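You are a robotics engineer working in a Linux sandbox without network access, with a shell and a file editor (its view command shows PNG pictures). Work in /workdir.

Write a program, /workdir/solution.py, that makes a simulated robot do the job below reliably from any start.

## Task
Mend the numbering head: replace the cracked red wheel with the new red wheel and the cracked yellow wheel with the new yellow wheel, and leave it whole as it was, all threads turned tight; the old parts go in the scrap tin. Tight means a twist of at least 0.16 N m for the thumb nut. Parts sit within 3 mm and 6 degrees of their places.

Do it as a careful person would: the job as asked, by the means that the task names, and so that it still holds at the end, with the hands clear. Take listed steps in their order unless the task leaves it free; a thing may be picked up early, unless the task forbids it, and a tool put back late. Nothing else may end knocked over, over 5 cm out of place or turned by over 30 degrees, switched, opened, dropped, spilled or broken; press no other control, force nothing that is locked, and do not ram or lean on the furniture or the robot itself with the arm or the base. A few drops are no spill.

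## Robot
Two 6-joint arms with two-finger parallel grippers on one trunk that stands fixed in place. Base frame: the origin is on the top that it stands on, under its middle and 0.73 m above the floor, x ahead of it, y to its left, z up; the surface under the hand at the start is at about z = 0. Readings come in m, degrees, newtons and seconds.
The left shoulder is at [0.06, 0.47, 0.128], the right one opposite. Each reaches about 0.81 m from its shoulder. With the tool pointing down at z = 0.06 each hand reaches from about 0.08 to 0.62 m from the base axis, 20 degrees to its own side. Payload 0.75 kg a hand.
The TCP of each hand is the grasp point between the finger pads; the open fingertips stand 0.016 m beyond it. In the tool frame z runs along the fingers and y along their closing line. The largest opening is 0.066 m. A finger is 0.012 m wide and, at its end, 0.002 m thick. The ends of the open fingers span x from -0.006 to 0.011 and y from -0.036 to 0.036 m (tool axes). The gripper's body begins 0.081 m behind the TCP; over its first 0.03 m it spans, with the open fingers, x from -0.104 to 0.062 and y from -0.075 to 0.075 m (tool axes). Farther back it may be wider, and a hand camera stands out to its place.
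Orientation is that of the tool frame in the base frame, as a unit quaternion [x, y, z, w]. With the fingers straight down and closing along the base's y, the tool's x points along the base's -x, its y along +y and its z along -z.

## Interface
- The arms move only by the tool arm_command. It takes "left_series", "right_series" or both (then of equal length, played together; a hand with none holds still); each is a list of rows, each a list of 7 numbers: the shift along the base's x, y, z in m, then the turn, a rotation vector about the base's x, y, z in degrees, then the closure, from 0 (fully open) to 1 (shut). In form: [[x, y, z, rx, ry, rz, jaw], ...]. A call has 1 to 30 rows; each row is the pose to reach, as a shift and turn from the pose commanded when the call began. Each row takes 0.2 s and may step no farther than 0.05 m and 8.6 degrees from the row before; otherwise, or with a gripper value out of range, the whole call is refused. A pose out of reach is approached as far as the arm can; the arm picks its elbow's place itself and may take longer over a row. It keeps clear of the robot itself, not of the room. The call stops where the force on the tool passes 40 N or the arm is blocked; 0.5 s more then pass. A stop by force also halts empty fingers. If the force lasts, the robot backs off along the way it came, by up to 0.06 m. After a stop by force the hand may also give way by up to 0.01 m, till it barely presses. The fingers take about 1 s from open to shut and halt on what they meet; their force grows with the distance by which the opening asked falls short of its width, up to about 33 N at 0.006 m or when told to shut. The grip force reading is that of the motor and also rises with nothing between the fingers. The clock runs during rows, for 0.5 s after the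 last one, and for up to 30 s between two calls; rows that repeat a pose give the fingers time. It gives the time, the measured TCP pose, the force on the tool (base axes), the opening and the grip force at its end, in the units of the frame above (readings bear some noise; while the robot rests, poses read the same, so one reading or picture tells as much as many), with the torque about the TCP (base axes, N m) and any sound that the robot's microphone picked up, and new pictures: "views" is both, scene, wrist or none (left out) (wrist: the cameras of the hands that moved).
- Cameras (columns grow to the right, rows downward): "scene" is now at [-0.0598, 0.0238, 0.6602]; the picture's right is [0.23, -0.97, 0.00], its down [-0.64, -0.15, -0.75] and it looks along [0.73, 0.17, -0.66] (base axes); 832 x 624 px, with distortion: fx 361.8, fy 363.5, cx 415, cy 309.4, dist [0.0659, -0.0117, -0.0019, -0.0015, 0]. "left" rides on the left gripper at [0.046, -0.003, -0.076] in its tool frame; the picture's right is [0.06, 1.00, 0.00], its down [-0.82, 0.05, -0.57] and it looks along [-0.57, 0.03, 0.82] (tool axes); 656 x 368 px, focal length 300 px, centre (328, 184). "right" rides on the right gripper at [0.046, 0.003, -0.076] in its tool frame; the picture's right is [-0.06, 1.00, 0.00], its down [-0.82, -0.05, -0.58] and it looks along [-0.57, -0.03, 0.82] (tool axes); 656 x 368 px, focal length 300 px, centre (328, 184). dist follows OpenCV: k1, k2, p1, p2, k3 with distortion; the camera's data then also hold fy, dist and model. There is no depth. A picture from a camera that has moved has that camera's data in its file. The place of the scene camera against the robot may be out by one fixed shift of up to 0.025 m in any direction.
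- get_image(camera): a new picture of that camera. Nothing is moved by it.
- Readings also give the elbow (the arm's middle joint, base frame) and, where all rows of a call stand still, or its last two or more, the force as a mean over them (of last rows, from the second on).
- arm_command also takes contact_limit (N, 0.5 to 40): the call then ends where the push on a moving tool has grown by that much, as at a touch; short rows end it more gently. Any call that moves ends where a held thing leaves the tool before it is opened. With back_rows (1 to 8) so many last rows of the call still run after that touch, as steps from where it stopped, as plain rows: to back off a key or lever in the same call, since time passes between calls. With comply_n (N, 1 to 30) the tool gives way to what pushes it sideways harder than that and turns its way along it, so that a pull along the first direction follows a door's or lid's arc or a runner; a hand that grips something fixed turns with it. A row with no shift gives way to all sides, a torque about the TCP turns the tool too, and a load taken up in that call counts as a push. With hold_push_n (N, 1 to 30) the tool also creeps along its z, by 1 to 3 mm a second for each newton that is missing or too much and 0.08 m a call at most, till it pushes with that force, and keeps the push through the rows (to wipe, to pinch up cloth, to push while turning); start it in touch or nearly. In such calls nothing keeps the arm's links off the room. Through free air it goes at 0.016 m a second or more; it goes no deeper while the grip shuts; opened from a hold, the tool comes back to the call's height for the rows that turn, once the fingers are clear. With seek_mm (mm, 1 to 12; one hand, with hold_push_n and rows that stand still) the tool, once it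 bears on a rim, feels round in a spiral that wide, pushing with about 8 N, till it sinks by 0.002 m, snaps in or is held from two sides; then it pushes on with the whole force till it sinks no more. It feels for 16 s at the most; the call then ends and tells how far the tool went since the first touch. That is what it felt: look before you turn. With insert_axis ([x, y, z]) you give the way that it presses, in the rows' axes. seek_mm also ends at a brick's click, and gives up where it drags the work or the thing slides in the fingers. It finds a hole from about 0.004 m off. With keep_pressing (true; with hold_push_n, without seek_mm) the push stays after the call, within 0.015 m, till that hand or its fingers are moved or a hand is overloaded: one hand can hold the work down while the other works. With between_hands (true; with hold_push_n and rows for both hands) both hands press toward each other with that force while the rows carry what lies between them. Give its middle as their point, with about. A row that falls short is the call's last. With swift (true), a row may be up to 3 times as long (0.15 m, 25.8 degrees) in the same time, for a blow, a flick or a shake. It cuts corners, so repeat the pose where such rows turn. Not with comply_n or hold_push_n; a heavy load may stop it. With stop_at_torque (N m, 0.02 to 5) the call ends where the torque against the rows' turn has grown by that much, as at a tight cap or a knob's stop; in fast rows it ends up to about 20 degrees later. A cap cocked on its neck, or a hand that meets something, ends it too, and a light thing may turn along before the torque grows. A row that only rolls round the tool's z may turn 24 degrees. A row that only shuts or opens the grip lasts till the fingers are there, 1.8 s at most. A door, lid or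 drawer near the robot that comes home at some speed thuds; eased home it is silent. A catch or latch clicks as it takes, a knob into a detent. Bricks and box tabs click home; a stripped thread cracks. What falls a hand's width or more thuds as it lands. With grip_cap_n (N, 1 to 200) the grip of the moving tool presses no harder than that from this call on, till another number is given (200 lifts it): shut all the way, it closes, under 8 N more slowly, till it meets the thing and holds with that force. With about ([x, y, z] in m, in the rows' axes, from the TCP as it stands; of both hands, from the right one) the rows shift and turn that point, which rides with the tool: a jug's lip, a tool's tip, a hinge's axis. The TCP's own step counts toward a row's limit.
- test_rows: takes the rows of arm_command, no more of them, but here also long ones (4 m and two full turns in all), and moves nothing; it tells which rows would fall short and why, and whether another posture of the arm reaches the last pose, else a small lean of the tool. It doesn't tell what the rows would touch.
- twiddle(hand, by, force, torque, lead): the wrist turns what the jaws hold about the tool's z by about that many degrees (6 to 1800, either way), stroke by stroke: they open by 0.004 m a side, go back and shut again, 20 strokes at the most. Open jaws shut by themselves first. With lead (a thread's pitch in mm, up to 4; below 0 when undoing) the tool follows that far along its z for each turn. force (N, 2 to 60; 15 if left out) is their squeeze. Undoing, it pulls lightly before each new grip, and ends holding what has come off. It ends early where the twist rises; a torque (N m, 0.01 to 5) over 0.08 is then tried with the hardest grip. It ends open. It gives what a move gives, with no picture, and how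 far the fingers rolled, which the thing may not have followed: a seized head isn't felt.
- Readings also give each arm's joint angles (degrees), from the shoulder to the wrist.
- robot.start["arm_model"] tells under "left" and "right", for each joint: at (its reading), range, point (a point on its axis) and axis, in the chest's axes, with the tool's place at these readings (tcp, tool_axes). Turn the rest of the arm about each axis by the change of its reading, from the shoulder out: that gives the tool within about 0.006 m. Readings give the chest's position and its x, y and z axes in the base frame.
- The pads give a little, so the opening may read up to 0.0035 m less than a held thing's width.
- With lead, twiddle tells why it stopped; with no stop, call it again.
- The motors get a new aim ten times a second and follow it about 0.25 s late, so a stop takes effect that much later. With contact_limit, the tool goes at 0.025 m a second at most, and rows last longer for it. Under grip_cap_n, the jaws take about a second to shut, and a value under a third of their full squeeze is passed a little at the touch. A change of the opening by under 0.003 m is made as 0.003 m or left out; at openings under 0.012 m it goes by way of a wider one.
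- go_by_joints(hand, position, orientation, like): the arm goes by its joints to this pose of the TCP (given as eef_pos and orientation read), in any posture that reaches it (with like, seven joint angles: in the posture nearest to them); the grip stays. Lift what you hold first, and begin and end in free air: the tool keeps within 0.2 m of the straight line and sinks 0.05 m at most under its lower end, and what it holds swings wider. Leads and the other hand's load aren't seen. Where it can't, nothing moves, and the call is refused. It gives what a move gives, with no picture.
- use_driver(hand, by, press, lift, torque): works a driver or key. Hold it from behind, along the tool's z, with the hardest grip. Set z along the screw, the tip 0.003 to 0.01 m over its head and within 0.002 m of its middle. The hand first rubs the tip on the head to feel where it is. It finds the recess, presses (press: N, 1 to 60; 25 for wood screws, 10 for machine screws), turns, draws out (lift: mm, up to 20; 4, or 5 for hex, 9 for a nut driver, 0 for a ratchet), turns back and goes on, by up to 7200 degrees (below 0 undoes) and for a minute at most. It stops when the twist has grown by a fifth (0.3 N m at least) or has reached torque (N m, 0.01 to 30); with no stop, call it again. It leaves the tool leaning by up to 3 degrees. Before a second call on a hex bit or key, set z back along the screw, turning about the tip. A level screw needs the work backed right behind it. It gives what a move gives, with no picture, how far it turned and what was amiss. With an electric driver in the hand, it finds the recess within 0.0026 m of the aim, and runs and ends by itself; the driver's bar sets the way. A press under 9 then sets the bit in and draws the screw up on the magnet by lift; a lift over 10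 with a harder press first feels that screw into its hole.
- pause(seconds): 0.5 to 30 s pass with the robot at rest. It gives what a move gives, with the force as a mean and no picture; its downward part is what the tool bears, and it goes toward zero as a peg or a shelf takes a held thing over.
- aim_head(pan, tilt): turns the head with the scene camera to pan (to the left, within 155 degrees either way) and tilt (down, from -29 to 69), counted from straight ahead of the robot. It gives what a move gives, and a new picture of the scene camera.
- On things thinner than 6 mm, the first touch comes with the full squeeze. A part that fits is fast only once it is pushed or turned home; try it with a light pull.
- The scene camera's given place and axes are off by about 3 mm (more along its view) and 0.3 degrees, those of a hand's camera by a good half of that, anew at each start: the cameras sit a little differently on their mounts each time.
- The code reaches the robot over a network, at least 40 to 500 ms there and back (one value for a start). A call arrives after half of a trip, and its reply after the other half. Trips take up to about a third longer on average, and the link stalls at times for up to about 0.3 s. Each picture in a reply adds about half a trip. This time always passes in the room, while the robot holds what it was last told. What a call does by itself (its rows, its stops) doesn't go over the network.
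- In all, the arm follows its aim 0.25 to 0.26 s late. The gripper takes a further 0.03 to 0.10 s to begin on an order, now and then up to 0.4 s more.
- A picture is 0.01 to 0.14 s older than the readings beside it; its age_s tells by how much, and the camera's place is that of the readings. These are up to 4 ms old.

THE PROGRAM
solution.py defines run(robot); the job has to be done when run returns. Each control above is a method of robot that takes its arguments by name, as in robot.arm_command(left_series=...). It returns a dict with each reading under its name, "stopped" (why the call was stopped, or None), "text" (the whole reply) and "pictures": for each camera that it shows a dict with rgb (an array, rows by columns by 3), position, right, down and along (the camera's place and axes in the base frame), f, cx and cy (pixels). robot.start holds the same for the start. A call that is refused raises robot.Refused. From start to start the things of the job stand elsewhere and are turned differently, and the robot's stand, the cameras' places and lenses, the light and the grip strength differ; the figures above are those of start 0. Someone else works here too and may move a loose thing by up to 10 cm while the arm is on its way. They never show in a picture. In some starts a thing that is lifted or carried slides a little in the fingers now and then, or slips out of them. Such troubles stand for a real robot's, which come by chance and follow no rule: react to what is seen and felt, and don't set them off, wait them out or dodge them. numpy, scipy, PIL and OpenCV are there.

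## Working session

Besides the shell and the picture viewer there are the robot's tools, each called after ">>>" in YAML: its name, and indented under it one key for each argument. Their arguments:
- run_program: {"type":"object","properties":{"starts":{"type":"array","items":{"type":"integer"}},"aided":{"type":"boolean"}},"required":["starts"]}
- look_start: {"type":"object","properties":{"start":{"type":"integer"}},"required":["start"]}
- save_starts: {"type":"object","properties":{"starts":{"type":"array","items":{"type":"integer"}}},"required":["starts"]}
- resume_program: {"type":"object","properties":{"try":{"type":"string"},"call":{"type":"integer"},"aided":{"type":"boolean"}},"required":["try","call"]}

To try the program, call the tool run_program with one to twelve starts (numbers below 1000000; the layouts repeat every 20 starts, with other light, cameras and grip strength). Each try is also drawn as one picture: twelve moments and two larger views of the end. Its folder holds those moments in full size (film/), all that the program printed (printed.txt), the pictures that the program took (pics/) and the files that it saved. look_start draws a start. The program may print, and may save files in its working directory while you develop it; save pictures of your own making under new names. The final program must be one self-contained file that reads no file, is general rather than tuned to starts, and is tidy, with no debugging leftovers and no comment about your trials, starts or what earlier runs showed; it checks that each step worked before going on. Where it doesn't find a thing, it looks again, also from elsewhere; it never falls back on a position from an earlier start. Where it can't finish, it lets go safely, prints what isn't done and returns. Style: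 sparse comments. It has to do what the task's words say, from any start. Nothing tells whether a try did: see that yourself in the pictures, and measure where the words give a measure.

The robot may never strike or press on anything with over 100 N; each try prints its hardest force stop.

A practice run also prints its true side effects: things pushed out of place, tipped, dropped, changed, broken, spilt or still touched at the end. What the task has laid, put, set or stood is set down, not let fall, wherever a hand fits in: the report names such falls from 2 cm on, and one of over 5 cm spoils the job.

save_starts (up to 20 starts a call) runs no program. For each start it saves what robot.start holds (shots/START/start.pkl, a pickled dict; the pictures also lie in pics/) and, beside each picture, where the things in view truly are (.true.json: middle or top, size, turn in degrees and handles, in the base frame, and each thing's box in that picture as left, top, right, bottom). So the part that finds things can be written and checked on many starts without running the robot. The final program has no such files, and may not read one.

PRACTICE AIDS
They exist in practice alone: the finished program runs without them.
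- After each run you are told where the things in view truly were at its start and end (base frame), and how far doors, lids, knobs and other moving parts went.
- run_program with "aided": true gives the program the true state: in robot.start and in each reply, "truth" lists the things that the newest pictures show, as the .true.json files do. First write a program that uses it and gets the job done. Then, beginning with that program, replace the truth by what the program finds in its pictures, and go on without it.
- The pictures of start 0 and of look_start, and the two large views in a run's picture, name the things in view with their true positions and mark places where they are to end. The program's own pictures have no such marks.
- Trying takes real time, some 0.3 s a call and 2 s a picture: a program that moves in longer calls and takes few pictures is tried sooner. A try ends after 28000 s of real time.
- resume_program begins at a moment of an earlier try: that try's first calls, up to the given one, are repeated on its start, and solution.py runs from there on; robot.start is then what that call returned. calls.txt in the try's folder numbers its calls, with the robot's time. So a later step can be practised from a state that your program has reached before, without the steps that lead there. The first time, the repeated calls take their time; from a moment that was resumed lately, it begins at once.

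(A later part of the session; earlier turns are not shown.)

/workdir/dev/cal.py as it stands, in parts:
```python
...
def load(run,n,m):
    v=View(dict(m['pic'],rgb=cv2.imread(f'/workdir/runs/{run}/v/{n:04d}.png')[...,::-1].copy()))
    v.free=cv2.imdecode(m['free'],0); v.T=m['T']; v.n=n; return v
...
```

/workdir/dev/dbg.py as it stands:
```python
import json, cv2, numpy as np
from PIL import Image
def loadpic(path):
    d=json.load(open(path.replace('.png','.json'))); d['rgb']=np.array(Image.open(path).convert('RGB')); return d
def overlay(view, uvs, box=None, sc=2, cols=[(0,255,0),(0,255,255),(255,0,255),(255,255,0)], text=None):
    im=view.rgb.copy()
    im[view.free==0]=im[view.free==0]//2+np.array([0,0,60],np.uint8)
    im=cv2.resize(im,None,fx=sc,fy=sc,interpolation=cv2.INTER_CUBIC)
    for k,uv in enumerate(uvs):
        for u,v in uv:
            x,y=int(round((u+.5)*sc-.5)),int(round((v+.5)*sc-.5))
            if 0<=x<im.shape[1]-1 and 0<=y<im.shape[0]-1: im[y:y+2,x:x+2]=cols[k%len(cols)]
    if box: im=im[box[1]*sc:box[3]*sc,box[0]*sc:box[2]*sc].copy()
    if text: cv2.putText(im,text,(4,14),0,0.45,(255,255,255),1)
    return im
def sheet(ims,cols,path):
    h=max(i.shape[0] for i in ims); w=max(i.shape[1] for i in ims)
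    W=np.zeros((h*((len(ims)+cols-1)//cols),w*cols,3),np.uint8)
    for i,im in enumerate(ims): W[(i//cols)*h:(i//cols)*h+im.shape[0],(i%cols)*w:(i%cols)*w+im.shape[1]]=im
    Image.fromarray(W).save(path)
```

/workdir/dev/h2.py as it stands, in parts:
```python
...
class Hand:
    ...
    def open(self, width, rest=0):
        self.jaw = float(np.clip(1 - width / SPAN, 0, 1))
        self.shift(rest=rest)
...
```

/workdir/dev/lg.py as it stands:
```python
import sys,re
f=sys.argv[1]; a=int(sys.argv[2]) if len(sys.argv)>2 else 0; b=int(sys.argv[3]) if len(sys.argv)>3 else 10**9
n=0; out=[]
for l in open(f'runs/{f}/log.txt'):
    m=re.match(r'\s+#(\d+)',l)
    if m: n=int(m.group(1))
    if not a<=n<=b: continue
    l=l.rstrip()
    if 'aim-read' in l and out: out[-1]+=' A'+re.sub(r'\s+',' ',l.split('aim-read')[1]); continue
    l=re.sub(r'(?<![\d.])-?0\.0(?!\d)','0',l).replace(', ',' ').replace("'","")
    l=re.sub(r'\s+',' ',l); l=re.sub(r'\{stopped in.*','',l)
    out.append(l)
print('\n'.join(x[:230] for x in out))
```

```bash
cd /workdir; grep -n "==\|track\|inhand" runs/012_start1/log.txt | cut -c1-110 | awk '{printf "%s | ", $0; if (NR%2==0) printf "\n"}' | sed 's/  */ /g; s/skew[^|]*//g' | cut -c1-200 | head -70
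```

```text
8: track 5 q 0.74 [344.2, 152.1, 6.0, 0.0, -0.0, -85.4] | 10:== unscrew | 
25: track 14 q 0.71 [342.3, 151.4, 7.6, -0.0, -0.0, -85.5] | 34: track 19 q 0.70 [341.9, 151.4, 7.4, -0.0, -0.0, -85.7] | 
41: track 23 q 0.71 [341.8, 151.4, 7.5, 0.0, 0.0, -85.3] | 55: track 30 q 0.71 [341.9, 151.8, 7.5, 0.0, -0.0, -85.3] | 
56: track 30 q 0.77 [340.3, 152.5, 98.3, 0.0, -0.0, -85.3] | 70: track 37 q 0.71 [341.5, 151.1, 7.2, 0.0, -0.0, -85.7] | 
71: track 37 q 0.79 [339.8, 152.0, 99.0, 0.0, -0.0, -85.7] | 81: track 42 q 0.72 [341.7, 151.5, 7.4, -0.0, 0.0, -85.4] | 
82: track 42 q 0.80 [340.0, 152.4, 100.2, 0.0, -0.0, -85.4] | 92: track 47 q 0.71 [342.2, 151.2, 7.3, 0.0, -0.0, -85.8] | 
93: track 47 q 0.80 [340.4, 152.2, 101.4, 0.0, -0.0, -85.8] | 105: track 53 q 0.70 [341.6, 151.2, 6.9, -0.0, 0.0, -85.6] | 
106: track 53 q 0.79 [339.9, 152.2, 102.3, 0.0, -0.0, -85.6] | 122: track 61 q 0.71 [341.9, 150.8, 7.3, 0.0, 0.0, -85.6] | 
123: track 61 q 0.78 [339.9, 151.8, 103.3, 0.0, -0.0, -85.6] | 135: inhand 67 q 0.78 [1.9, 0.2, -19.1, 0.3, -0.1, 122.9] | 
136: track 67 q 0.79 [341.4, 152.7, 8.6, -0.0, 0.0, -85.6] | 138:== set down thumb nut | 
145: inhand 72 q 0.79 [1.8, 0.3, -19.7, 1.4, -0.9, 123.0] | 155: track 77 q 0.71 [247.1, 347.8, -5.3, -0.0, -0.0, -143.0] | 
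157:== take off end plate | 168: track 84 q 0.76 [341.2, 152.1, 8.0, 0.0, 0.0, -85.7] | 
177: track 89 q 0.77 [341.5, 151.6, 7.2, 0.0, -0.0, -85.9] | 182: track 92 q 0.73 [341.7, 151.5, 7.7, 0.0, -0.0, -85.6] | 
188: inhand 95 q 0.74 [5.0, 0.0, -18.4, -0.6, -0.2, 179.8] | 193: inhand 98 q 0.74 [4.9, 0.1, -18.2, -0.2, -0.2, 179.4] | 
194: track 98 q 0.77 [341.0, 152.1, 1.0, -0.0, -0.0, -85.7] | 196:== set down end plate | 
205: inhand 104 q 0.63 [6.5, 0.1, -19.8, -3.5, -0.4, 179.7] | 215: track 109 q 0.80 [401.5, 374.1, 6.0, 0.0, -0.0, -85.6] | 
217:== take off cracked yellow wheel | 228: track 116 q 0.66 [341.4, 151.7, 8.4, -0.0, 0.0, -85.8] | 
233: track 119 q 0.68 [341.5, 151.6, 7.9, 0.0, -0.0, -86.0] | 238: track 122 q 0.68 [341.7, 151.8, 7.7, 0.0, -0.0, -86.1] | 
244: inhand 125 q 0.62 [-0.3, 0.1, -18.0, -0.1, -0.4, -161.7] | 249: inhand 128 q 0.65 [-0.6, 0.0, -16.9, 0.2, 0.2, -162.2] | 
250: track 128 q 0.71 [340.8, 150.2, 7.0, -0.0, -0.0, -86.2] | 252:== set down cracked yellow wheel | 
261: inhand 134 q 0.72 [-0.4, 0.2, -18.3, 0.8, -0.3, -162.0] | 273: track 140 q 0.77 [329.9, 328.4, 8.0, 0.0, -0.0, -86.0] | 
275:== take off blue wheel | 286: track 147 q 0.69 [341.5, 151.5, 8.8, 0.0, 0.0, -85.8] | 
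295: track 152 q 0.66 [341.3, 150.9, 8.1, 0.0, 0.0, -85.8] | 302: track 156 q 0.66 [341.6, 151.4, 7.8, 0.0, -0.0, -85.8] | 
308: inhand 159 q 0.56 [-0.8, 0.1, -18.3, 0.2, 0.5, -161.8] | 315: inhand 163 q 0.64 [0.9, 0.1, -20.4, -0.7, 0.1, -162.0] | 
316: track 163 q 0.69 [340.8, 152.0, 6.2, -0.0, 0.0, -85.7] | 318:== set down blue wheel | 
327: inhand 169 q 0.65 [1.5, 0.0, -21.6, -1.6, 0.2, -162.3] | 339: track 175 q 0.73 [251.1, 265.2, 6.6, -0.0, -0.0, -85.1] | 
341:== take off cracked red wheel | 352: track 182 q 0.68 [341.5, 151.3, 8.9, 0.0, 0.0, -85.7] | 
361: track 187 q 0.67 [341.4, 151.4, 8.2, 0.0, -0.0, -85.8] | 366: track 190 q 0.65 [341.4, 151.6, 7.7, 0.0, 0.0, -85.9] | 
372: inhand 193 q 0.53 [-0.2, 0.1, -19.8, -2.1, -0.1, -162.1] | 381: inhand 198 q 0.65 [-0.7, -0.0, -19.7, -0.5, 0.1, -162.0] | 
382: track 198 q 0.72 [340.1, 151.5, 7.9, -0.0, -0.0, -86.2] | 384:== set down cracked red wheel | 
393: inhand 204 q 0.66 [-0.5, 0.0, -20.4, -0.3, 0.0, -162.2] | 405: track 210 q 0.72 [283.6, 415.5, 5.4, 0.0, -0.0, -85.9] | 
407:== pick red wheel | 418: track 218 q 0.75 [377.7, 258.7, 8.1, -0.0, -0.0, -122.1] | 
423: track 221 q 0.69 [378.1, 260.5, 6.6, 0.0, 0.0, -121.1] | 430: track 225 q 0.63 [378.6, 261.4, 6.3, 0.0, 0.0, -120.7] | 
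438: inhand 229 q 0.64 [-0.6, 0.3, -20.1, 1.0, -0.9, 162.1] | 439:== put on red wheel | 
456: inhand 238 q 0.64 [-0.7, 0.3, -19.9, 1.7, -0.6, -161.9] | 457: track 238 q 0.71 [339.8, 151.1, 8.2, -0.0, 0.0, -85.9] | 
465: inhand 242 q 0.64 [-0.8, 0.2, -19.7, 1.8, -0.5, -161.8] | 466: track 242 q 0.71 [340.4, 151.7, 7.3, 0.0, 0.0, -86.0] | 
480: inhand 249 q 0.64 [-0.7, 0.2, -19.8, 1.7, -0.2, -161.7] | 481: track 249 q 0.70 [340.8, 152.0, 7.1, 0.0, 0.0, -85.8] | 
493: inhand 253 q 0.64 [-0.5, 0.0, -20.1, 1.3, 0.2, -162.0] | 494: track 253 q 0.71 [340.5, 151.4, 7.1, -0.0, -0.0, -85.8] | 
498: inhand 255 q 0.65 [-0.3, -0.1, -20.4, 0.6, 0.6, -162.2] | 499: track 255 q 0.69 [340.9, 151.8, 6.4, 0.0, 0.0, -85.3] | 
504: inhand 257 q 0.66 [-0.2, -0.1, -20.5, 0.6, 0.7, -162.3] | 505: track 257 q 0.71 [340.8, 151.5, 7.4, 0.0, -0.0, -85.8] | 
512: track 261 q 0.66 [342.0, 152.3, 8.6, 0.0, 0.0, -86.3] | 514:== pick blue wheel | 
525: track 269 q 0.73 [251.8, 265.9, 8.5, -0.0, -0.0, -85.5] | 530: track 272 q 0.70 [251.8, 265.7, 6.9, -0.0, -0.0, -85.4] | 
535: track 275 q 0.62 [252.1, 266.2, 6.3, 0.0, 0.0, -85.2] | 543: inhand 279 q 0.62 [0.3, 0.1, -19.7, 0.8, -0.6, -162.5] | 
544:== put on blue wheel | 553: inhand 284 q 0.65 [0.0, 0.2, -19.2, 1.5, -0.6, -162.9] | 
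554: track 284 q 0.65 [340.9, 150.6, 6.5, -0.0, -0.0, -85.8] | 568: inhand 291 q 0.64 [-0.0, 0.1, -19.1, 1.3, -0.8, -162.8] | 
569: track 291 q 0.69 [341.4, 152.0, 6.0, 0.0, 0.0, -85.8] | 583: inhand 298 q 0.65 [0.0, 0.1, -19.3, 1.4, -0.5, -163.0] | 
584: track 298 q 0.68 [340.9, 151.8, 6.0, -0.0, -0.0, -85.8] | 605: inhand 307 q 0.64 [-0.1, 0.1, -19.1, 1.6, -0.6, -163.1] | 
606: track 307 q 0.70 [341.0, 151.7, 6.1, -0.0, -0.0, -85.8] | 610: inhand 309 q 0.64 [0.1, 0.1, -19.3, 1.1, -0.5, -162.6] | 
611: track 309 q 0.70 [341.7, 151.8, 6.2, 0.0, 0.0, -85.9] | 616: inhand 311 q 0.66 [0.3, 0.0, -19.6, 0.7, 0.0, -163.2] | 
617: track 311 q 0.71 [341.2, 151.7, 6.1, -0.0, -0.0, -85.9] | 624: track 315 q 0.69 [342.2, 152.3, 7.3, 0.0, 0.0, -86.1] | 
626:== pick yellow wheel | 635: track 322 q 0.68 [330.6, 477.5, 7.8, -0.0, -0.0, 149.8] | 
640: track 325 q 0.64 [331.7, 477.9, 5.6, -0.0, -0.0, 149.7] | 645: track 328 q 0.62 [332.3, 478.3, 5.4, -0.0, 0.0, 149.0] | 
653: inhand 332 q 0.60 [-0.7, 0.4, -18.5, 1.6, -1.4, 89.9] | 654:== put on yellow wheel | 
663: inhand 337 q 0.68 [-0.7, 0.3, -19.5, 2.7, -1.3, -162.2] | 664: track 337 q 0.72 [340.9, 150.3, 5.8, 0.0, -0.0, -85.9] | 
670: inhand 340 q 0.65 [-0.9, 0.5, -18.6, 2.6, -1.9, -162.4] | 671: track 340 q 0.69 [341.6, 150.7, 6.2, -0.0, 0.0, -87.3] | 
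685: inhand 347 q 0.68 [-0.9, 0.4, -19.0, 2.7, -1.6, -162.1] | 686: track 347 q 0.69 [341.8, 150.9, 7.5, 0.0, 0.0, -87.8] | 
703: inhand 353 q 0.69 [-0.8, 0.3, -19.4, 2.8, -1.1, -162.2] | 704: track 353 q 0.69 [341.8, 151.5, 6.9, 0.0, 0.0, -86.7] | 
708: inhand 355 q 0.63 [-0.7, 0.2, -19.3, 1.8, -0.8, -162.1] | 709: track 355 q 0.72 [342.8, 152.2, 5.2, 0.0, 0.0, -86.9] | 
720: inhand 359 q 0.62 [-0.5, 0.2, -19.4, 1.3, -1.4, -162.1] | 721: track 359 q 0.73 [342.3, 151.6, 6.6, -0.0, -0.0, -86.5] | 
728: track 363 q 0.67 [341.8, 151.5, 8.0, -0.0, 0.0, -86.6] | 730:== pick end plate | 
741: track 370 q 0.78 [401.2, 373.7, 7.1, 0.0, -0.0, -85.6] | 746: track 373 q 0.79 [401.4, 374.9, 6.7, 0.0, 0.0, -85.5] | 
755: track 378 q 0.79 [401.5, 375.3, 6.2, -0.0, -0.0, -85.6] | 765: inhand 383 q 0.70 [4.8, 0.1, -17.6, -0.5, -0.0, 179.8] | 
766:== put on end plate | 775: inhand 388 q 0.77 [4.8, 0.4, -17.8, -0.4, -0.7, 179.7] | 
776: track 388 q 0.81 [339.8, 150.3, 4.2, -0.0, -0.0, -85.6] | 782: inhand 391 q 0.78 [4.8, 0.4, -17.8, -0.5, -0.6, 179.7] | 
783: track 391 q 0.81 [339.8, 147.4, 5.6, -0.0, -0.0, -86.2] | 797: inhand 398 q 0.78 [4.9, 0.4, -17.8, -0.5, -0.7, 179.7] | 
798: track 398 q 0.85 [340.3, 143.3, 6.7, 0.0, -0.0, -86.1] | 822: inhand 408 q 0.76 [4.8, 0.3, -17.6, -0.2, -0.8, 179.7] | 
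823: track 408 q 0.84 [339.5, 138.8, 11.4, -0.0, -0.0, -86.1] | 828: inhand 410 q 0.76 [5.5, 0.2, -15.0, -9.7, -0.3, 179.9] | 
829: track 410 q 0.85 [340.0, 137.1, 12.6, 0.0, -0.0, -86.2] | 836: track 414 q 0.40 [341.7, 136.9, 5.1, 0.0, -0.0, -86.1] | 
848: self.W = self.track(hand, view or hand.look(), self.solids(without), self.W, wide, sd) | 850: File "solution.py", line 373, in track | 
```

```bash
cd /workdir; python3 dev/vs.py 1 3 - 012_start1 5 23 67 84 98 116 140 218 238 249 370 391
```

```text
(no output)
```

View /workdir/pics/m.png

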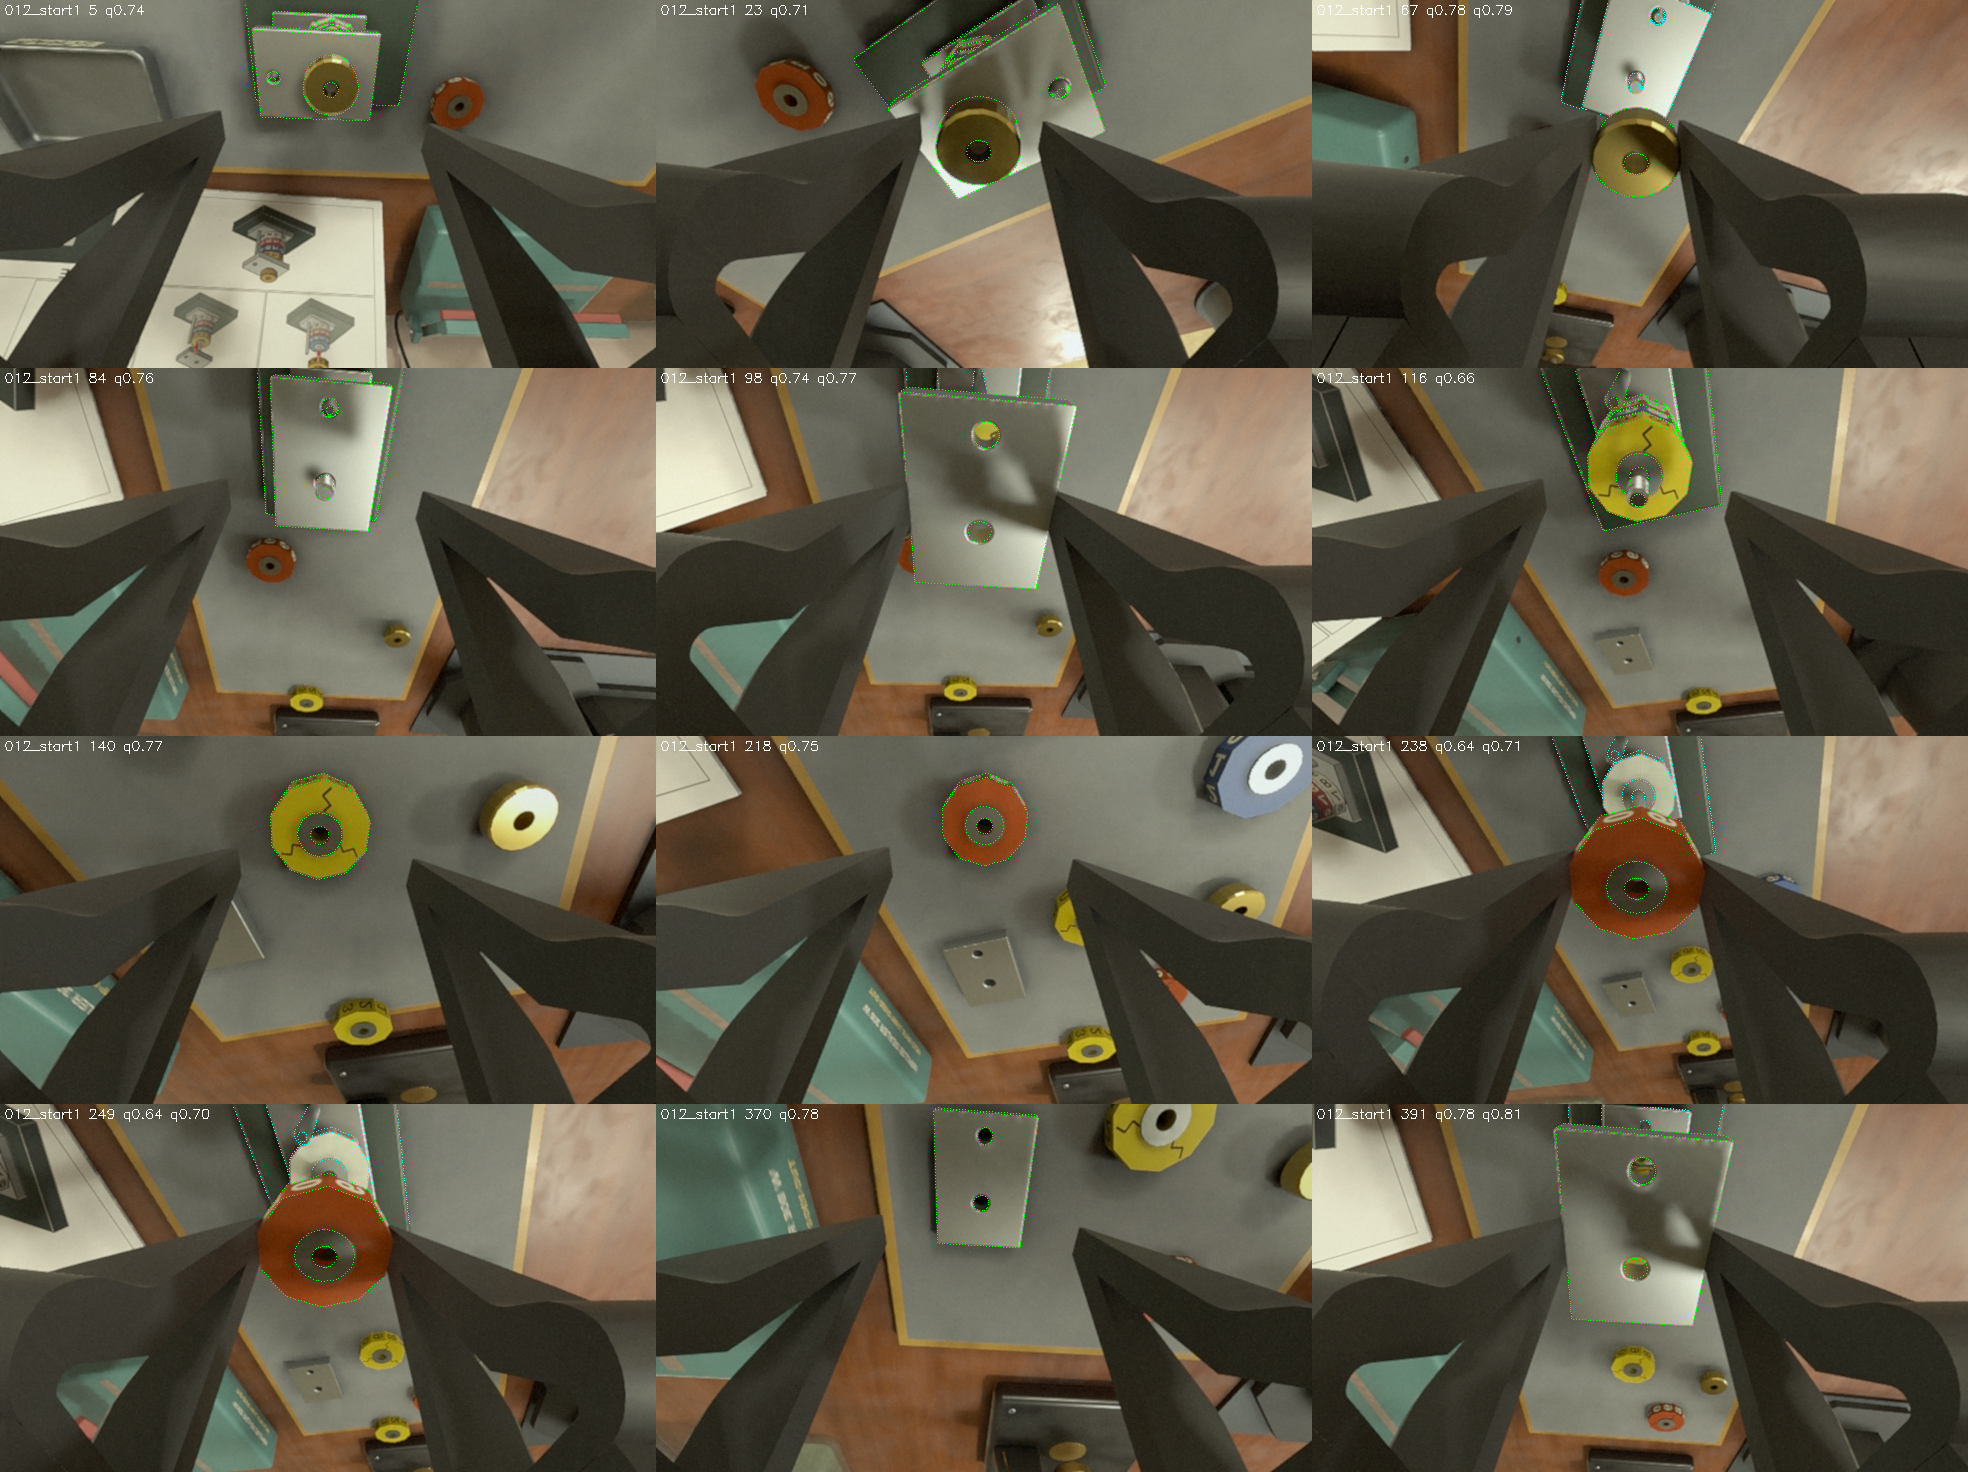

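```bash
cd /workdir; python3 dev/lg.py 012_start1 1 44 | cut -c1-200; python3 dev/lg.py 012_start1 54 77 | cut -c1-200
```

```text
 #1 3 R (12r [-6.5 -470.5 44.4 1.1 -0.6 -0.6 0]) > p [279.8 -467.3 275.8] z [-0.6 1.1] yaw 0 F [0.4 0.5 0.1] Tz 0 w 65.9/0 A [ 0.2 -2.7 -5.8] [-1.15 -0.57 -0. ]
 #2 5 L (7r [-17.4 -242.3 -71.5 -0.3 -1.2 3.0 0]) > p [338.6 155.3 182.2] z [0 0.6] yaw 2.6 F [-1.1 1.8 -1.5] Tz -0.03 w 65.9/0 A [ 2.4 -6.3 3.8] [-0.57 -0.01 0.36]
 #3 6 L (1r [2.0 -5.4 3.2 -0.5 0 0.3 0]) > p [342.2 149.2 185.1] z [0.2 0.4] yaw 3.3 F [-1.3 1.8 -1.7] Tz -0.05 w 65.9/0 A [ 0.84 -5.56 4.13] [-0.84 0.2 -0.01]
mount [-0.49 1.84 1.06] 0.086
 track 5 q 0.74 [344.2 152.1 6.0 0 0 -85.4] skew [ 0.59 -0.68 -0. ]
TRUTH [(red wheel [0.378 0.26 0.013] -123.0 0) (yellow wheel [0.333 0.478 0.013] 148.0 0) (service block [0.341 0.149 0.058] -87.0 0)]
== unscrew
 #7 10 L (9r [0 0 0 0 -1.6 -187.5 0]) > p [341.4 146.2 186.1] z [-1.8 0.9] yaw 176.4 F [-1.8 2.6 0.4] Tz -0.02 w 65.9/0 A [ 1.64 -2.56 3.13] [-1.36 -1.82 -0.66]
 #8 11 L (4r [2.8 5.9 -15.1 -1.3 -0.7 -24.6 0]) > p [344.6 147.7 168.5] z [-1.6 0.3] yaw 151.3 F [2.0 -2.1 -0.6] Tz 0.04 w 65.9/0 A [1.28 1.8 5.63] [-2.14 -1.79 -0.12]
 #9 12 L go_by_joints > p [344.6 148.0 165.5] z [-1.9 0.6] yaw 151.1 F [0.3 -0.1 0.7] Tz 0.02 w 65.9/0 {hand: left position: [0.3446 0.1477 0.1685] orientation: [0.9686794201591132 -0.2479179527342209
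 #10 13 L (1r [0 0 13.5 0 0 0 0]) > p [342.4 150.4 170.7] z [-2.6 1.4] yaw 151.3 F [-1.4 1.8 -0.6] Tz -0.01 w 65.9/0 A [ 2.2 -2.7 11.3] [-1.09 -1.02 0.04]
 #11 14 L (1r [1.8 1.7 0.3 -1.2 -1.7 0.5 0]) > p [346.6 148.4 169.1] z [-1.2 0.5] yaw 151.3 F [1.9 -2.9 0.6] Tz -0.02 w 65.9/0 A [-0.16 0.95 13.19] [-1.49 -1.3 0.54]
 #12 15 L (1r [0 0 0 0 0 0 0.4]) > p [346.0 148.9 169.3] z [-0.9 0.3] yaw 151.4 F [1.8 -1.9 0.4] Tz -0.04 w 39.0/0 A [ 0.44 0.45 12.99] [-1.29 -1. 0.43]
 #13 16 L (1r [-1.5 2.7 -7.9 -0.2 0 0.3 0.4]) > p [343.6 151.6 161.1] z [-0.9 0.3] yaw 151.4 F [2.0 -2.6 -0.8] Tz 0 w 39.0/0 A [ 1.35 0.43 13.29] [-1.47 -0.97 0.77]
 track 14 q 0.71 [342.3 151.4 7.6 0 0 -85.5] skew [ 0.42 -0.59 0. ]
 #15 18 L (1r [-1.1 -0.1 -18.3 -0.1 -0.1 0.3 0.4]) > p [342.0 153.2 144.1] z [-0.7 0.2] yaw 152.2 F [1.3 -2.1 1.1] Tz -0.06 w 39.0/0 A [ 1.8 -1.3 12.01] [-1.45 -0.92 0.2 ]
 #16 18 L (1r [0.2 -1.5 -3.8 0 0 -0.4 0.4]) > p [342.4 152.6 142.4] z [-0.5 -0.2] yaw 152.2 F [1.1 -0.9 0] Tz -0.02 w 39.0/0 A [ 1.62 -2.2 9.87] [-1.07 -0.74 -0.24]
 #17 19 L (1r [-0.1 -1.0 -2.4 0.3 0.2 -0.4 0.4]) > p [342.4 152.6 142.4] z [-0.5 -0.2] yaw 152.1 F [0.9 -0.7 -0.1] Tz 0.06 w 39.0/0 A [ 1.49 -3.19 7.48] [-0.75 -0.57 -0.58]
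 #18 20 L (1r [-0.1 -1.0 -2.4 0.3 0.2 -0.3 0.4]) > p [342.2 152.6 138.7] z [-1.1 0.4] yaw 151.4 F [-1.9 1.2 -1.0] Tz 0.02 w 39.0/0 A [ 1.57 -4.18 8.78] [-1.05 -0.96 -0.2 ]
 track 19 q 0.70 [341.9 151.4 7.4 0 0 -85.7] skew [ 0.17 -0.45 0. ]
 #20 22 L (1r [-0.3 -1.0 -12.2 -0.1 -0.6 0.1 0.4]) > p [345.2 150.1 132.7] z [0.1 -0.3] yaw 151.4 F [0.6 0.5 1.1] Tz 0 w 39.0/0 A [-1.71 -2.67 2.59] [-0.54 -0.39 -0.12]
 #21 22 L (1r [-2.8 1.1 -7.1 0.4 0.4 0.1 0.4]) > p [342.4 149.9 126.0] z [-0.3 0.2] yaw 151.5 F [0.7 0 0.8] Tz 0 w 39.0/0 A [-1.74 -1.33 2.21] [-0.58 -0.34 -0.15]
 #22 23 L (1r [-0.4 1.3 -1.4 0 0.1 0 0.4]) > p [341.4 151.0 123.4] z [-0.4 0.3] yaw 151.5 F [0.9 -0.2 1.1] Tz 0.02 w 39.0/0 A [-1.18 -1.13 3.41] [-0.7 -0.32 -0.15]
 track 23 q 0.71 [341.8 151.4 7.5 0 0 -85.3] skew [ 0.53 -0.57 0. ]
 #24 25 L (1r [0.3 0.4 -1.6 -0.2 0.3 0.3 0.4]) > p [340.5 149.3 122.1] z [-0.6 -0.2] yaw 151.5 F [-0.9 -0.3 0.2] Tz 0.01 w 39.0/0 A [0.01 0.93 3.09] [-0.38 -0.25 0.18]
 #25 26 L (1r [1.1 1.8 -0.5 0.2 0.1 0.3 0.4]) > p [341.0 150.7 121.0] z [-0.8 -0.2] yaw 151.8 F [-0.1 -1.5 0.5] Tz -0.01 w 39.0/0 A [0.58 1.34 3.68] [-0.17 -0.25 0.26]
at grip [0.7 -0.8 21.0 0.2 0 -122.9]
 #26 27 L (2r [0 0 0 0 0 0 1.0]) > p [341.6 151.7 121.0] z [-0.8 0] yaw 151.8 F [0 0 0.7] Tz 0 w 26.2/19 {grip_cap_n: 20} A [-0.02 0.34 3.68] [-0.31 -0.33 0.26]
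 #27 31 L (14r [0 0 0 2.8 1.9 320.0 1.0]) > p [341.1 155.0 121.2] z [-1.3 0.6] yaw 111.2 F [-2.6 3.7 8.4] Tz -0.04 w 25.3/19 A [ 0.48 -2.96 3.48] [-0.92 -0.76 0.83]
 #28 32 L (1r [0 0 0 0 0 0 0.4]) > p [341.9 153.9 121.2] z [-1.0 0.4] yaw 112.0 F [-0.6 0.9 1.9] Tz -0.04 w 38.2/0 A [-0.32 -1.86 3.48] [-0.73 -0.48 0. ]
 #29 35 L (14r [0 0 0 -2.8 -1.9 -320.3 0.4]) > p [342.1 154.3 119.4] z [-0.9 0.2] yaw 152.8 F [1.3 -1.2 1.4] Tz 0 w 38.2/0 A [-0.52 -2.26 5.28] [-0.57 -0.39 -1.09]
 track 30 q 0.71 [341.9 151.8 7.5 0 0 -85.3] skew [ 0.84 -0.9 0. ]
 track 30 q 0.77 [340.3 152.5 98.3 0 0 -85.3] skew [ 0.84 -0.9 0. ]
nut seat 93.968
 #31 37 L (1r [-0.2 -2.1 1.2 -0.1 0.3 -1.1 0.4]) > p [340.9 155.0 118.4] z [-1.2 0.7] yaw 151.3 F [-2.2 1.7 -0.6] Tz 0.04 w 38.2/0 A [ 0.5 -5.09 7.45] [-1.12 -0.44 -0.64]
 #32 38 L (1r [0.8 -2.7 2.0 -0.5 0 0.2 0.4]) > p [341.1 152.2 120.2] z [-1.4 0.2] yaw 151.2 F [-2.0 1.7 0.3] Tz 0.03 w 38.2/0 A [ 1.14 -5.03 7.68] [-1.15 -0.58 -0.32]
 #33 39 L (2r [0 0 0 0 0 0 1.0]) > p [341.0 151.8 120.8] z [-1.5 0.1] yaw 151.1 F [-1.7 1.8 0.6] Tz -0.09 w 25.4/18 {grip_cap_n: 20} A [ 1.24 -4.63 7.08] [-1.07 -0.72 -0.29]
 #34 44 L (14r [0 0 0 4.4 5.1 319.9 1.0]) > p [341.7 152.2 121.4] z [-1.6 0.3] yaw 110.9 F [-1.4 4.0 4.7] Tz 0 w 25.1/20 A [ 0.54 -5.03 6.48] [-1.19 -0.83 -0.07]
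 #35 45 L (1r [0 0 0 0 0 0 0.4]) > p [341.8 152.7 121.4] z [-1.5 0.5] yaw 110.8 F [-0.6 0.6 0.2] Tz -0.04 w 38.1/0 A [ 0.44 -5.53 6.48] [-1.38 -0.7 0.09]
 #36 49 L (14r [0 0 0 -4.4 -5.1 -319.1 0.4]) > p [341.4 150.4 121.3] z [-1.4 0] yaw 152.7 F [-0.8 0.5 -0.2] Tz 0.04 w 38.1/0 A [ 0.84 -3.23 6.58] [-0.92 -0.64 -1.02]
 track 37 q 0.71 [341.5 151.1 7.2 0 0 -85.7] skew [ 0.8 -1.03 0. ]
 track 37 q 0.79 [339.8 152.0 99.0 0 0 -85.7] skew [ 0.8 -1.03 0. ]
nut seat 95.053
 #38 51 L (2r [0 0 0 0 0 0 1.0]) > p [341.8 151.3 121.4] z [-1.6 0.1] yaw 152.1 F [-0.9 1.6 1.1] Tz -0.01 w 25.8/17 {grip_cap_n: 20} A [ 0.44 -4.13 6.48] [-0.98 -0.86 -0.4 ]
 #39 54 L (14r [0 0 0 4.4 5.1 319.9 1.0]) > p [342.0 151.2 121.7] z [-1.5 0.1] yaw 111.0 F [-1.1 3.5 6.2] Tz -0.05 w 25.3/18 A [ 0.24 -4.03 6.18] [-0.95 -0.7 0.66]
 #40 56 L (1r [0 0 0 0 0 0 0.4]) > p [342.1 151.7 121.7] z [-1.5 0.3] yaw 111.3 F [-0.8 0.7 0.3] Tz -0.05 w 38.2/0 A [ 0.14 -4.53 6.18] [-1.21 -0.67 0.34]
 #41 60 L (14r [0 0 0 -4.4 -5.1 -319.7 0.4]) > p [341.1 150.4 121.5] z [-1.5 0] yaw 152.7 F [0.1 1.0 0.8] Tz 0 w 38.2/0 A [ 1.14 -3.23 6.38] [-0.95 -0.75 -0.82]
 track 42 q 0.72 [341.7 151.5 7.4 0 0 -85.4] skew [ 0.75 -0.94 0. ]
 track 42 q 0.80 [340.0 152.4 100.2 0 0 -85.4] skew [ 0.75 -0.94 0. ]
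nut seat 96.029
 #43 62 L (2r [0 0 0 0 0 0 1.0]) > p [342.1 151.1 121.4] z [-1.4 0.1] yaw 152.1 F [0.4 0.9 0.1] Tz -0.05 w 25.8/19 {grip_cap_n: 20} A [ 0.14 -3.93 6.48] [-1.03 -0.61 -0.2 ]
 #44 65 L (14r [0 0 0 4.4 5.1 319.9 1.0]) > p [342.1 150.8 121.7] z [-1.6 0] yaw 111.0 F [0.1 2.2 6.9] Tz 0.01 w 25.4/18 A [ 0.14 -3.63 6.18] [-0.85 -0.77 0.86]
 #54 84 L (1r [0.7 1.0 2.8 0.1 -0.3 -1.3 0.4]) > p [340.2 151.5 122.3] z [-1.6 0.5] yaw 151.0 F [-0.9 1.0 -0.8] Tz 0.03 w 37.8/0 A [2.62 0.48 2.2 ] [-1.32 -1.09 -0.41]
 #55 85 L (1r [1.2 -0.2 2.1 -0.2 -0.4 0.4 0.4]) > p [340.5 151.2 122.3] z [-1.6 0.4] yaw 151.1 F [-0.2 1.2 0] Tz 0.01 w 37.8/0 A [3.55 0.56 4.32] [-1.35 -1.39 -0.17]
 #56 86 L (2r [0 0 0 0 0 0 1.0]) > p [341.5 151.5 122.2] z [-1.4 0.5] yaw 151.0 F [-0.7 0.6 -0.1] Tz -0.04 w 26.1/18 {grip_cap_n: 20} A [2.55 0.26 4.42] [-1.44 -1.25 -0.06]
 #57 90 L (14r [0 0 0 0.9 5.3 320.0 1.0]) > p [342.0 151.9 123.3] z [-1.5 0.5] yaw 110.4 F [-0.9 1.1 -0.2] Tz -0.04 w 26.1/18 A [ 2.05 -0.14 3.32] [-1.42 -1.32 0.62]
 #58 92 L (30r [0 0 36.0 0 0 0 1.0]) > p [342.0 151.9 123.3] z [-1.5 0.5] yaw 111.0 F [-1.5 1.1 0.4] Tz -0.04 w 26.1/18 {contact_limit: 4} stopped in row 4 (left hand): the force on the tool changed b
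 #59 93 L (1r [0 0 0 0 0 0 0.4]) > p [343.5 149.9 123.4] z [-1.1 0] yaw 111.0 F [-0.2 0.2 -0.2] Tz -0.02 w 38.1/0 A [-1.5 2. -0.1] [-1. -0.91 -0.05]
 #60 96 L (14r [0 0 0 -0.9 -5.3 -319.5 0.4]) > p [344.0 150.1 123.4] z [-0.9 0] yaw 152.6 F [0.8 -1.3 0.2] Tz 0.05 w 38.1/0 A [-2. 1.8 -0.1] [-0.96 -0.79 -1.12]
 track 61 q 0.71 [341.9 150.8 7.3 0 0 -85.6] skew [ 0.9 -0.85 -0. ]
 track 61 q 0.78 [339.9 151.8 103.3 0 0 -85.6] skew [ 0.9 -0.85 -0. ]
nut seat 99.277
 #62 97 L (1r [-1.8 0.6 2.0 0 0.2 -1.0 0.4]) > p [342.2 151.3 123.5] z [-1.3 0.3] yaw 151.1 F [0.2 -0.3 0.2] Tz 0.01 w 38.1/0 A [-1.97 1.18 1.84] [-1.28 -0.91 -0.64]
 #63 99 L (2r [0 0 0 0 0 0 1.0]) > p [342.0 151.0 123.5] z [-1.3 0.3] yaw 151.0 F [0.6 -0.7 -0.3] Tz 0.06 w 26.2/19 {grip_cap_n: 20} A [-1.77 1.48 1.84] [-1.28 -0.91 -0.53]
 #64 102 L (14r [0 0 0 2.4 5.2 319.9 1.0]) > p [341.9 151.2 123.9] z [-1.4 0.4] yaw 110.0 F [-0.1 0.4 0.1] Tz 0.01 w 26.2/19 A [-1.67 1.28 1.44] [-1.34 -0.96 0.47]
 #65 109 L (30r [0 0 36.0 0 0 0 1.0]) > p [341.9 152.0 152.6] z [-2.0 1.0] yaw 110.5 F [0.5 0.3 -1.3] Tz -0.03 w 26.2/18 {contact_limit: 4} A [-1.67 0.48 8.74] [-1.89 -1.56 -0. ]
 #66 111 L (7r [0 0 27.5 0 0 0 1.0]) > p [342.1 151.7 179.3] z [-2.0 1.1] yaw 110.5 F [0.5 -0.6 -1.0] Tz -0.02 w 26.2/19 {contact_limit: 7} A [-1.87 0.78 9.59] [-2.05 -1.58 -0. ]
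 inhand 67 q 0.78 [1.9 0.2 -19.1 0.3 -0.1 122.9]
 track 67 q 0.79 [341.4 152.7 8.6 0 0 -85.6] skew [ 0.49 0.06 -0. ]
TRUTH [(thumb nut [0.341 0.149 0.17] -52.0 2) (service block [0.341 0.149 0.058] -88.0 0)]
== set down thumb nut
 #69 114 L (6r [-95.5 192.3 -5.7 -1.5 -1.6 -16.1 1.0]) > p [250.2 337.6 188.9] z [0 -1.9] yaw 94.6 F [1.8 -0.6 0.2] Tz 0.02 w 26.2/19 A [-5.45 7.18 -5.67] [-0.57 -0.75 -0.24]
 #70 116 L (6r [-3.0 5.4 -103.0 1.5 0.1 -0.2 1.0]) > p [242.3 347.4 89.9] z [0.4 -0.7] yaw 94.1 F [0.7 0.4 0.4] Tz 0 w 26.2/19 A [-0.59 2.82 -9.64] [-0.22 -0.19 0.04]
 #71 116 L (1r [3.7 -2.9 -18.8 0.5 0.5 0.2 1.0]) > p [245.4 344.9 71.9] z [0.1 -0.4] yaw 94.6 F [0 0.8 1.4] Tz 0 w 26.2/18 A [ -0.02 2.43 -10.46] [-0.01 -0.06 -0.21]
 inhand 72 q 0.79 [1.8 0.3 -19.7 1.4 -0.9 123.0]
 #73 118 L (2r [0.9 -1.1 -26.9 1.2 -0.4 -0.2 1.0]) > p [246.8 343.1 44.4] z [0.4 0.7] yaw 94.2 F [-0.4 0.4 -0.3] Tz -0.02 w 26.2/19 A [-0.48 3.15 -9.85] [ 0.07 -0.15 -0.03]
 #74 120 L (7r [0 0 -26.0 0 0 0 1.0]) > p [247.6 342.3 22.9] z [0.3 0.8] yaw 94.2 F [0.1 -0.9 4.7] Tz 0 w 26.2/19 {contact_limit: 5} stopped in row 7 (left hand): the force on the tool changed by as m
down at [247.3 344.5 3.3 0.2 0.2 -142.8]
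 #75 122 L (2r [0 0 0 0 0 0 0.4]) > p [248.3 342.5 23.0] z [0.5 1.0] yaw 94.1 F [0.5 0 1.0] Tz 0.03 w 42.1/0 A [-0.7 -0.2 -0.1] [-0.18 -0.08 0.04]
 #76 123 L (2r [0 0 48.0 0 0 0 0.4]) > p [243.2 346.8 65.2] z [-0.8 1.8] yaw 94.3 F [0.4 0 -0.5] Tz 0.02 w 42.2/0 A [ 4.4 -4.5 5.7] [-1.02 -1.32 -0.13]
 track 77 q 0.71 [247.1 347.8 -5.3 0 0 -143.0] skew [ 0.18 -0.01 -0. ]
TRUTH [(thumb nut [0.248 0.341 0.014] -69.0 0) (service block [0.341 0.149 0.058] -88.0 0)]
== take off end plate
```

```bash
cd /workdir; cat > /tmp/a.py <<'E'
import json,numpy as np
def things(k):
    d={}
    for c in('left','right','scene'): d.update({t['name']:t for t in json.load(open(f'/workdir/shots/{k}/pics/000_{c}.true.json'))['things'] if 'centre' in t})
    return d
L=np.array([.06,.47]);R=L*[1,-1]
for k in range(20):
    t=things(k+20); t.update(things(k)); o=[]
    for n in('thumb nut','red wheel','yellow wheel','scrap tin'):
        if n in t:
            p=np.array(t[n]['centre'][:2]); o.append('%s %.2f,%5.2f L%.2f R%.2f%s'%(n[:3],*p,np.linalg.norm(p-L),np.linalg.norm(p-R),' t%d'%t[n]['tilt'] if t[n]['tilt'] else ''))
    print(k,' | '.join(o))
a,b=things(2),things(22)
for n in a:
    if n in b and 'size' in a[n] and n in('yellow wheel','red wheel','scrap tin','service block'): print(n,a[n]['centre'],b[n]['centre'],a[n]['size'],b[n]['size'],a[n]['yaw'],b[n]['yaw'])
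print(sorted({n for k in range(20) for n in things(k)}))
E
python3 /tmp/a.py
```

```text
0 thu 0.35, 0.03 L0.53 R0.57 | red 0.38, 0.15 L0.45 R0.70 | yel 0.49, 0.32 L0.46 R0.90 | scr 0.39,-0.18 L0.73 R0.43
1 thu 0.34, 0.15 L0.43 R0.68 | red 0.38, 0.26 L0.38 R0.80 | yel 0.33, 0.48 L0.27 R0.99 | scr 0.40,-0.05 L0.62 R0.54
2 thu 0.33, 0.07 L0.48 R0.60 | red 0.30, 0.22 L0.35 R0.73 | yel 0.30, 0.40 L0.25 R0.91 t35
3 thu 0.33,-0.02 L0.55 R0.53 | red 0.35, 0.10 L0.47 R0.63 | yel 0.41, 0.28 L0.40 R0.83 | scr 0.35,-0.22 L0.75 R0.38
4 thu 0.36, 0.11 L0.47 R0.65 | red 0.48, 0.19 L0.50 R0.78 | yel 0.45, 0.39 L0.40 R0.94 | scr 0.39,-0.09 L0.65 R0.50
5 thu 0.32, 0.09 L0.46 R0.62 | red 0.39, 0.19 L0.43 R0.74 | yel 0.24, 0.37 L0.21 R0.86
6 thu 0.35, 0.19 L0.40 R0.73 | red 0.37, 0.33 L0.34 R0.86 | yel 0.36, 0.44 L0.30 R0.96 | scr 0.41,-0.01 L0.59 R0.58
7 thu 0.35, 0.20 L0.40 R0.73 | red 0.40, 0.33 L0.36 R0.87 | yel 0.33, 0.51 L0.27 R1.01 | scr 0.40, 0.00 L0.58 R0.58
8 thu 0.32, 0.21 L0.37 R0.73 | red 0.42, 0.33 L0.39 R0.88 | yel 0.44, 0.46 L0.38 R1.00
9 thu 0.32, 0.12 L0.43 R0.65 | red 0.27, 0.32 L0.26 R0.81 | yel 0.37, 0.46 L0.31 R0.98 | scr 0.38,-0.07 L0.63 R0.51
10 thu 0.31, 0.07 L0.47 R0.60 | red 0.33, 0.19 L0.39 R0.71 | yel 0.34, 0.40 L0.29 R0.92
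11 thu 0.33, 0.08 L0.48 R0.61 | red 0.45, 0.16 L0.50 R0.74 | yel 0.47, 0.35 L0.43 R0.92 | scr 0.37,-0.13 L0.67 R0.46
12 thu 0.34, 0.13 L0.44 R0.66 | red 0.36, 0.25 L0.37 R0.79 | yel 0.37, 0.46 L0.31 R0.98 t26 | scr 0.38,-0.07 L0.63 R0.51
13 thu 0.32, 0.16 L0.40 R0.68 | red 0.39, 0.31 L0.37 R0.85 | yel 0.36, 0.49 L0.30 R1.00 t26 | scr 0.38,-0.04 L0.60 R0.54
14 thu 0.31, 0.09 L0.46 R0.61 | red 0.30, 0.26 L0.32 R0.77 | yel 0.36, 0.37 L0.32 R0.89
15 thu 0.32, 0.17 L0.39 R0.69 | red 0.37, 0.28 L0.37 R0.81 | yel 0.44, 0.43 L0.38 R0.97 | scr 0.37,-0.03 L0.59 R0.54
16 thu 0.36, 0.17 L0.42 R0.70 | red 0.38, 0.33 L0.35 R0.86 | yel 0.40, 0.43 L0.34 R0.96 | scr 0.39,-0.04 L0.61 R0.54
17 thu 0.32, 0.07 L0.48 R0.60 | red 0.39, 0.27 L0.38 R0.81 | yel 0.36, 0.34 L0.33 R0.87
18 thu 0.30, 0.01 L0.52 R0.54 | red 0.38, 0.20 L0.42 R0.74 | yel 0.40, 0.33 L0.36 R0.87
19 thu 0.35, 0.11 L0.46 R0.65 | red 0.48, 0.20 L0.49 R0.79 | yel 0.40, 0.43 L0.34 R0.96 | scr 0.40,-0.09 L0.66 R0.51
red wheel [0.299, 0.217, 0.012] [0.299, 0.217, 0.012] [0.039, 0.041, 0.013] [0.039, 0.041, 0.013] -121.0 -121.0
yellow wheel [0.304, 0.402, 0.011] [0.304, 0.402, 0.011] [0.039, 0.041, 0.013] [0.039, 0.041, 0.013] -169.0 -169.0
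service block [0.325, 0.067, 0.055] [0.325, 0.067, 0.055] [0.111, 0.079, 0.099] [0.111, 0.079, 0.099] -85.0 -85.0
['blue wheel', 'cracked red wheel', 'cracked yellow wheel', 'end plate', 'grey baize board', 'leaflet', 'library seal press lever', 'library seal press seal die', 'numbering press', 'numbering press knob', 'picture postcard', 'postage printer', 'postage printer print key', 'postcard bundle', 'red wheel', 'scrap tin', 'service block', 'sleeve heat sealer', 'sleeve heat sealer bar', 'thumb nut', 'white wheel', 'yellow wheel']
```

```bash
cd /workdir; cat dev/kin0.py; python3 -c "
import pickle
st=pickle.load(open('shots/0/start.pkl','rb'))
print([k for k in st]); m=st['arm_model']
for s in('left',):
    for k,v in m[s].items(): print(k,v)
print({k:v for k,v in st['pictures']['scene'].items() if k!='rgb'})
o=pickle.load(open('runs/002_start0/out.pkl','rb')); print(type(o),len(o))
"; ls -la runs/002_start0 pics; tail -5 runs/012_start1/printed.txt; python3 -c "
import PIL; print(PIL.__version__)
from PIL import ImageFont; print(ImageFont.load_default(20).getname())"
```

```text
import numpy as np
from scipy.spatial.transform import Rotation as Rot
IDX=[0,1,3,4,5,6]
class Kin:
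    def __init__(s,m,chest):
        s.at=np.radians(np.array(m['at']))[IDX]; s.pt=np.array(m['point'])[IDX]+chest
        s.ax=np.array(m['axis'])[IDX]; s.ax/=np.linalg.norm(s.ax,axis=1)[:,None]
        s.tcp=np.array(m['tcp'])+chest; s.R0=Rot.from_matrix(np.array(m['tool_axes']).T).as_matrix()
    def fk(s,q):
        R=np.eye(3); t=np.zeros(3); A=[];P=[]
        for a,p,d in zip(s.ax,s.pt,q-s.at):
            A.append(R@a); P.append(R@p+t)
            Ri=Rot.from_rotvec(a*d).as_matrix()
            t=t+R@(p-Ri@p); R=R@Ri
        p=R@s.tcp+t; A=np.array(A);P=np.array(P)
        return p,R@s.R0,np.vstack([np.cross(A,p-P).T,A.T])
    def ik(s,p,R,q):
        q=q.copy()
        for i in range(30):
            p0,R0,J=s.fk(q)
            e=np.r_[p-p0,Rot.from_matrix(R@R0.T).as_rotvec()]
            q+=np.linalg.solve(J,e)
            if np.abs(e).max()<1e-7: break
        return q
['stopped', 'text', 't', 'left_eef_pos', 'left_orientation', 'left_contact_force', 'left_wrist_torque', 'left_gripper_width', 'left_gripper_force', 'left_joint angles', 'left_elbow', 'right_eef_pos', 'right_orientation', 'right_contact_force', 'right_wrist_torque', 'right_gripper_width', 'right_gripper_force', 'right_joint angles', 'right_elbow', 'chest position', 'chest axes', 'head pan, tilt', 'pictures', 'arm_model']
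at [52.2, 18.49, 0.01, 64.35, 0.03, 98.52, 51.82]
range [[-175.0, 175.0], [-104.0, 70.0], [0.0, 0.0], [2.0, 178.0], [-175.0, 175.0], [-105.0, 126.0], [-175.0, 175.0]]
point [[0.06, 0.47, -0.048], [0.06, 0.47, 0.0], [0.06, 0.47, 0.0], [0.1529, 0.3502, 0.2657], [0.2746, 0.1934, 0.2906], [0.3354, 0.115, 0.3031], [0.3338, 0.117, 0.1984]]
axis [[0.0, 0.0, -1.0], [0.7901, 0.6129, 0.0], [0.0, 0.0, 0.0], [0.7901, 0.6129, 0.0], [-0.6082, 0.784, -0.1247], [0.7902, 0.6129, -0.0005], [0.0149, -0.0184, 0.9997]]
slides [False, False, False, False, False, False, False]
tcp [0.3325, 0.1187, 0.1034]
tool_axes [[-0.9999, 0.0057, 0.0142], [0.006, 0.9998, 0.0184], [-0.0141, 0.0184, -0.9997]]
{'position': array([-0.0598,  0.0238,  0.6602]), 'right': array([ 0.2316, -0.9728,  0.    ]), 'down': array([-0.6397, -0.1523, -0.7534]), 'along': array([ 0.7329,  0.1745, -0.6576]), 'f': 361.8, 'cx': 415.0, 'cy': 309.4, 'fy': 363.5, 'dist': array([ 0.0659, -0.0117, -0.0019, -0.0015,  0.    ]), 'model': 'radial', 'age_s': 0.04}
<class 'list'> 9
pics:
total 3640
drwxr-xr-x 2 agent agent    4096 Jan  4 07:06 .
drwxr-xr-x 7 agent agent    4096 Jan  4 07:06 ..
-rw-r--r-- 1 agent agent 3715602 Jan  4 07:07 m.png

runs/002_start0:
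total 9220
drwxr-xr-x  2 agent agent    4096 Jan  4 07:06 .
drwxr-xr-x 17 agent agent    4096 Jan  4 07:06 ..
-rw-r--r--  1 agent agent     316 Jan  1  1970 calls.txt
-rw-r--r--  1 agent agent 1293623 Jan  1  1970 film.png
-rw-r--r--  1 agent agent 8118793 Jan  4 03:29 out.pkl
-rw-r--r--  1 agent agent    4504 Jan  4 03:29 printed.txt
-rw-r--r--  1 agent agent    2921 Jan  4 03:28 solution.py
              ^^^^^^^^^^^^^^^^^^^^^^^^^^
RuntimeError: lost

12.3.0
('Aileron', 'Regular')
```

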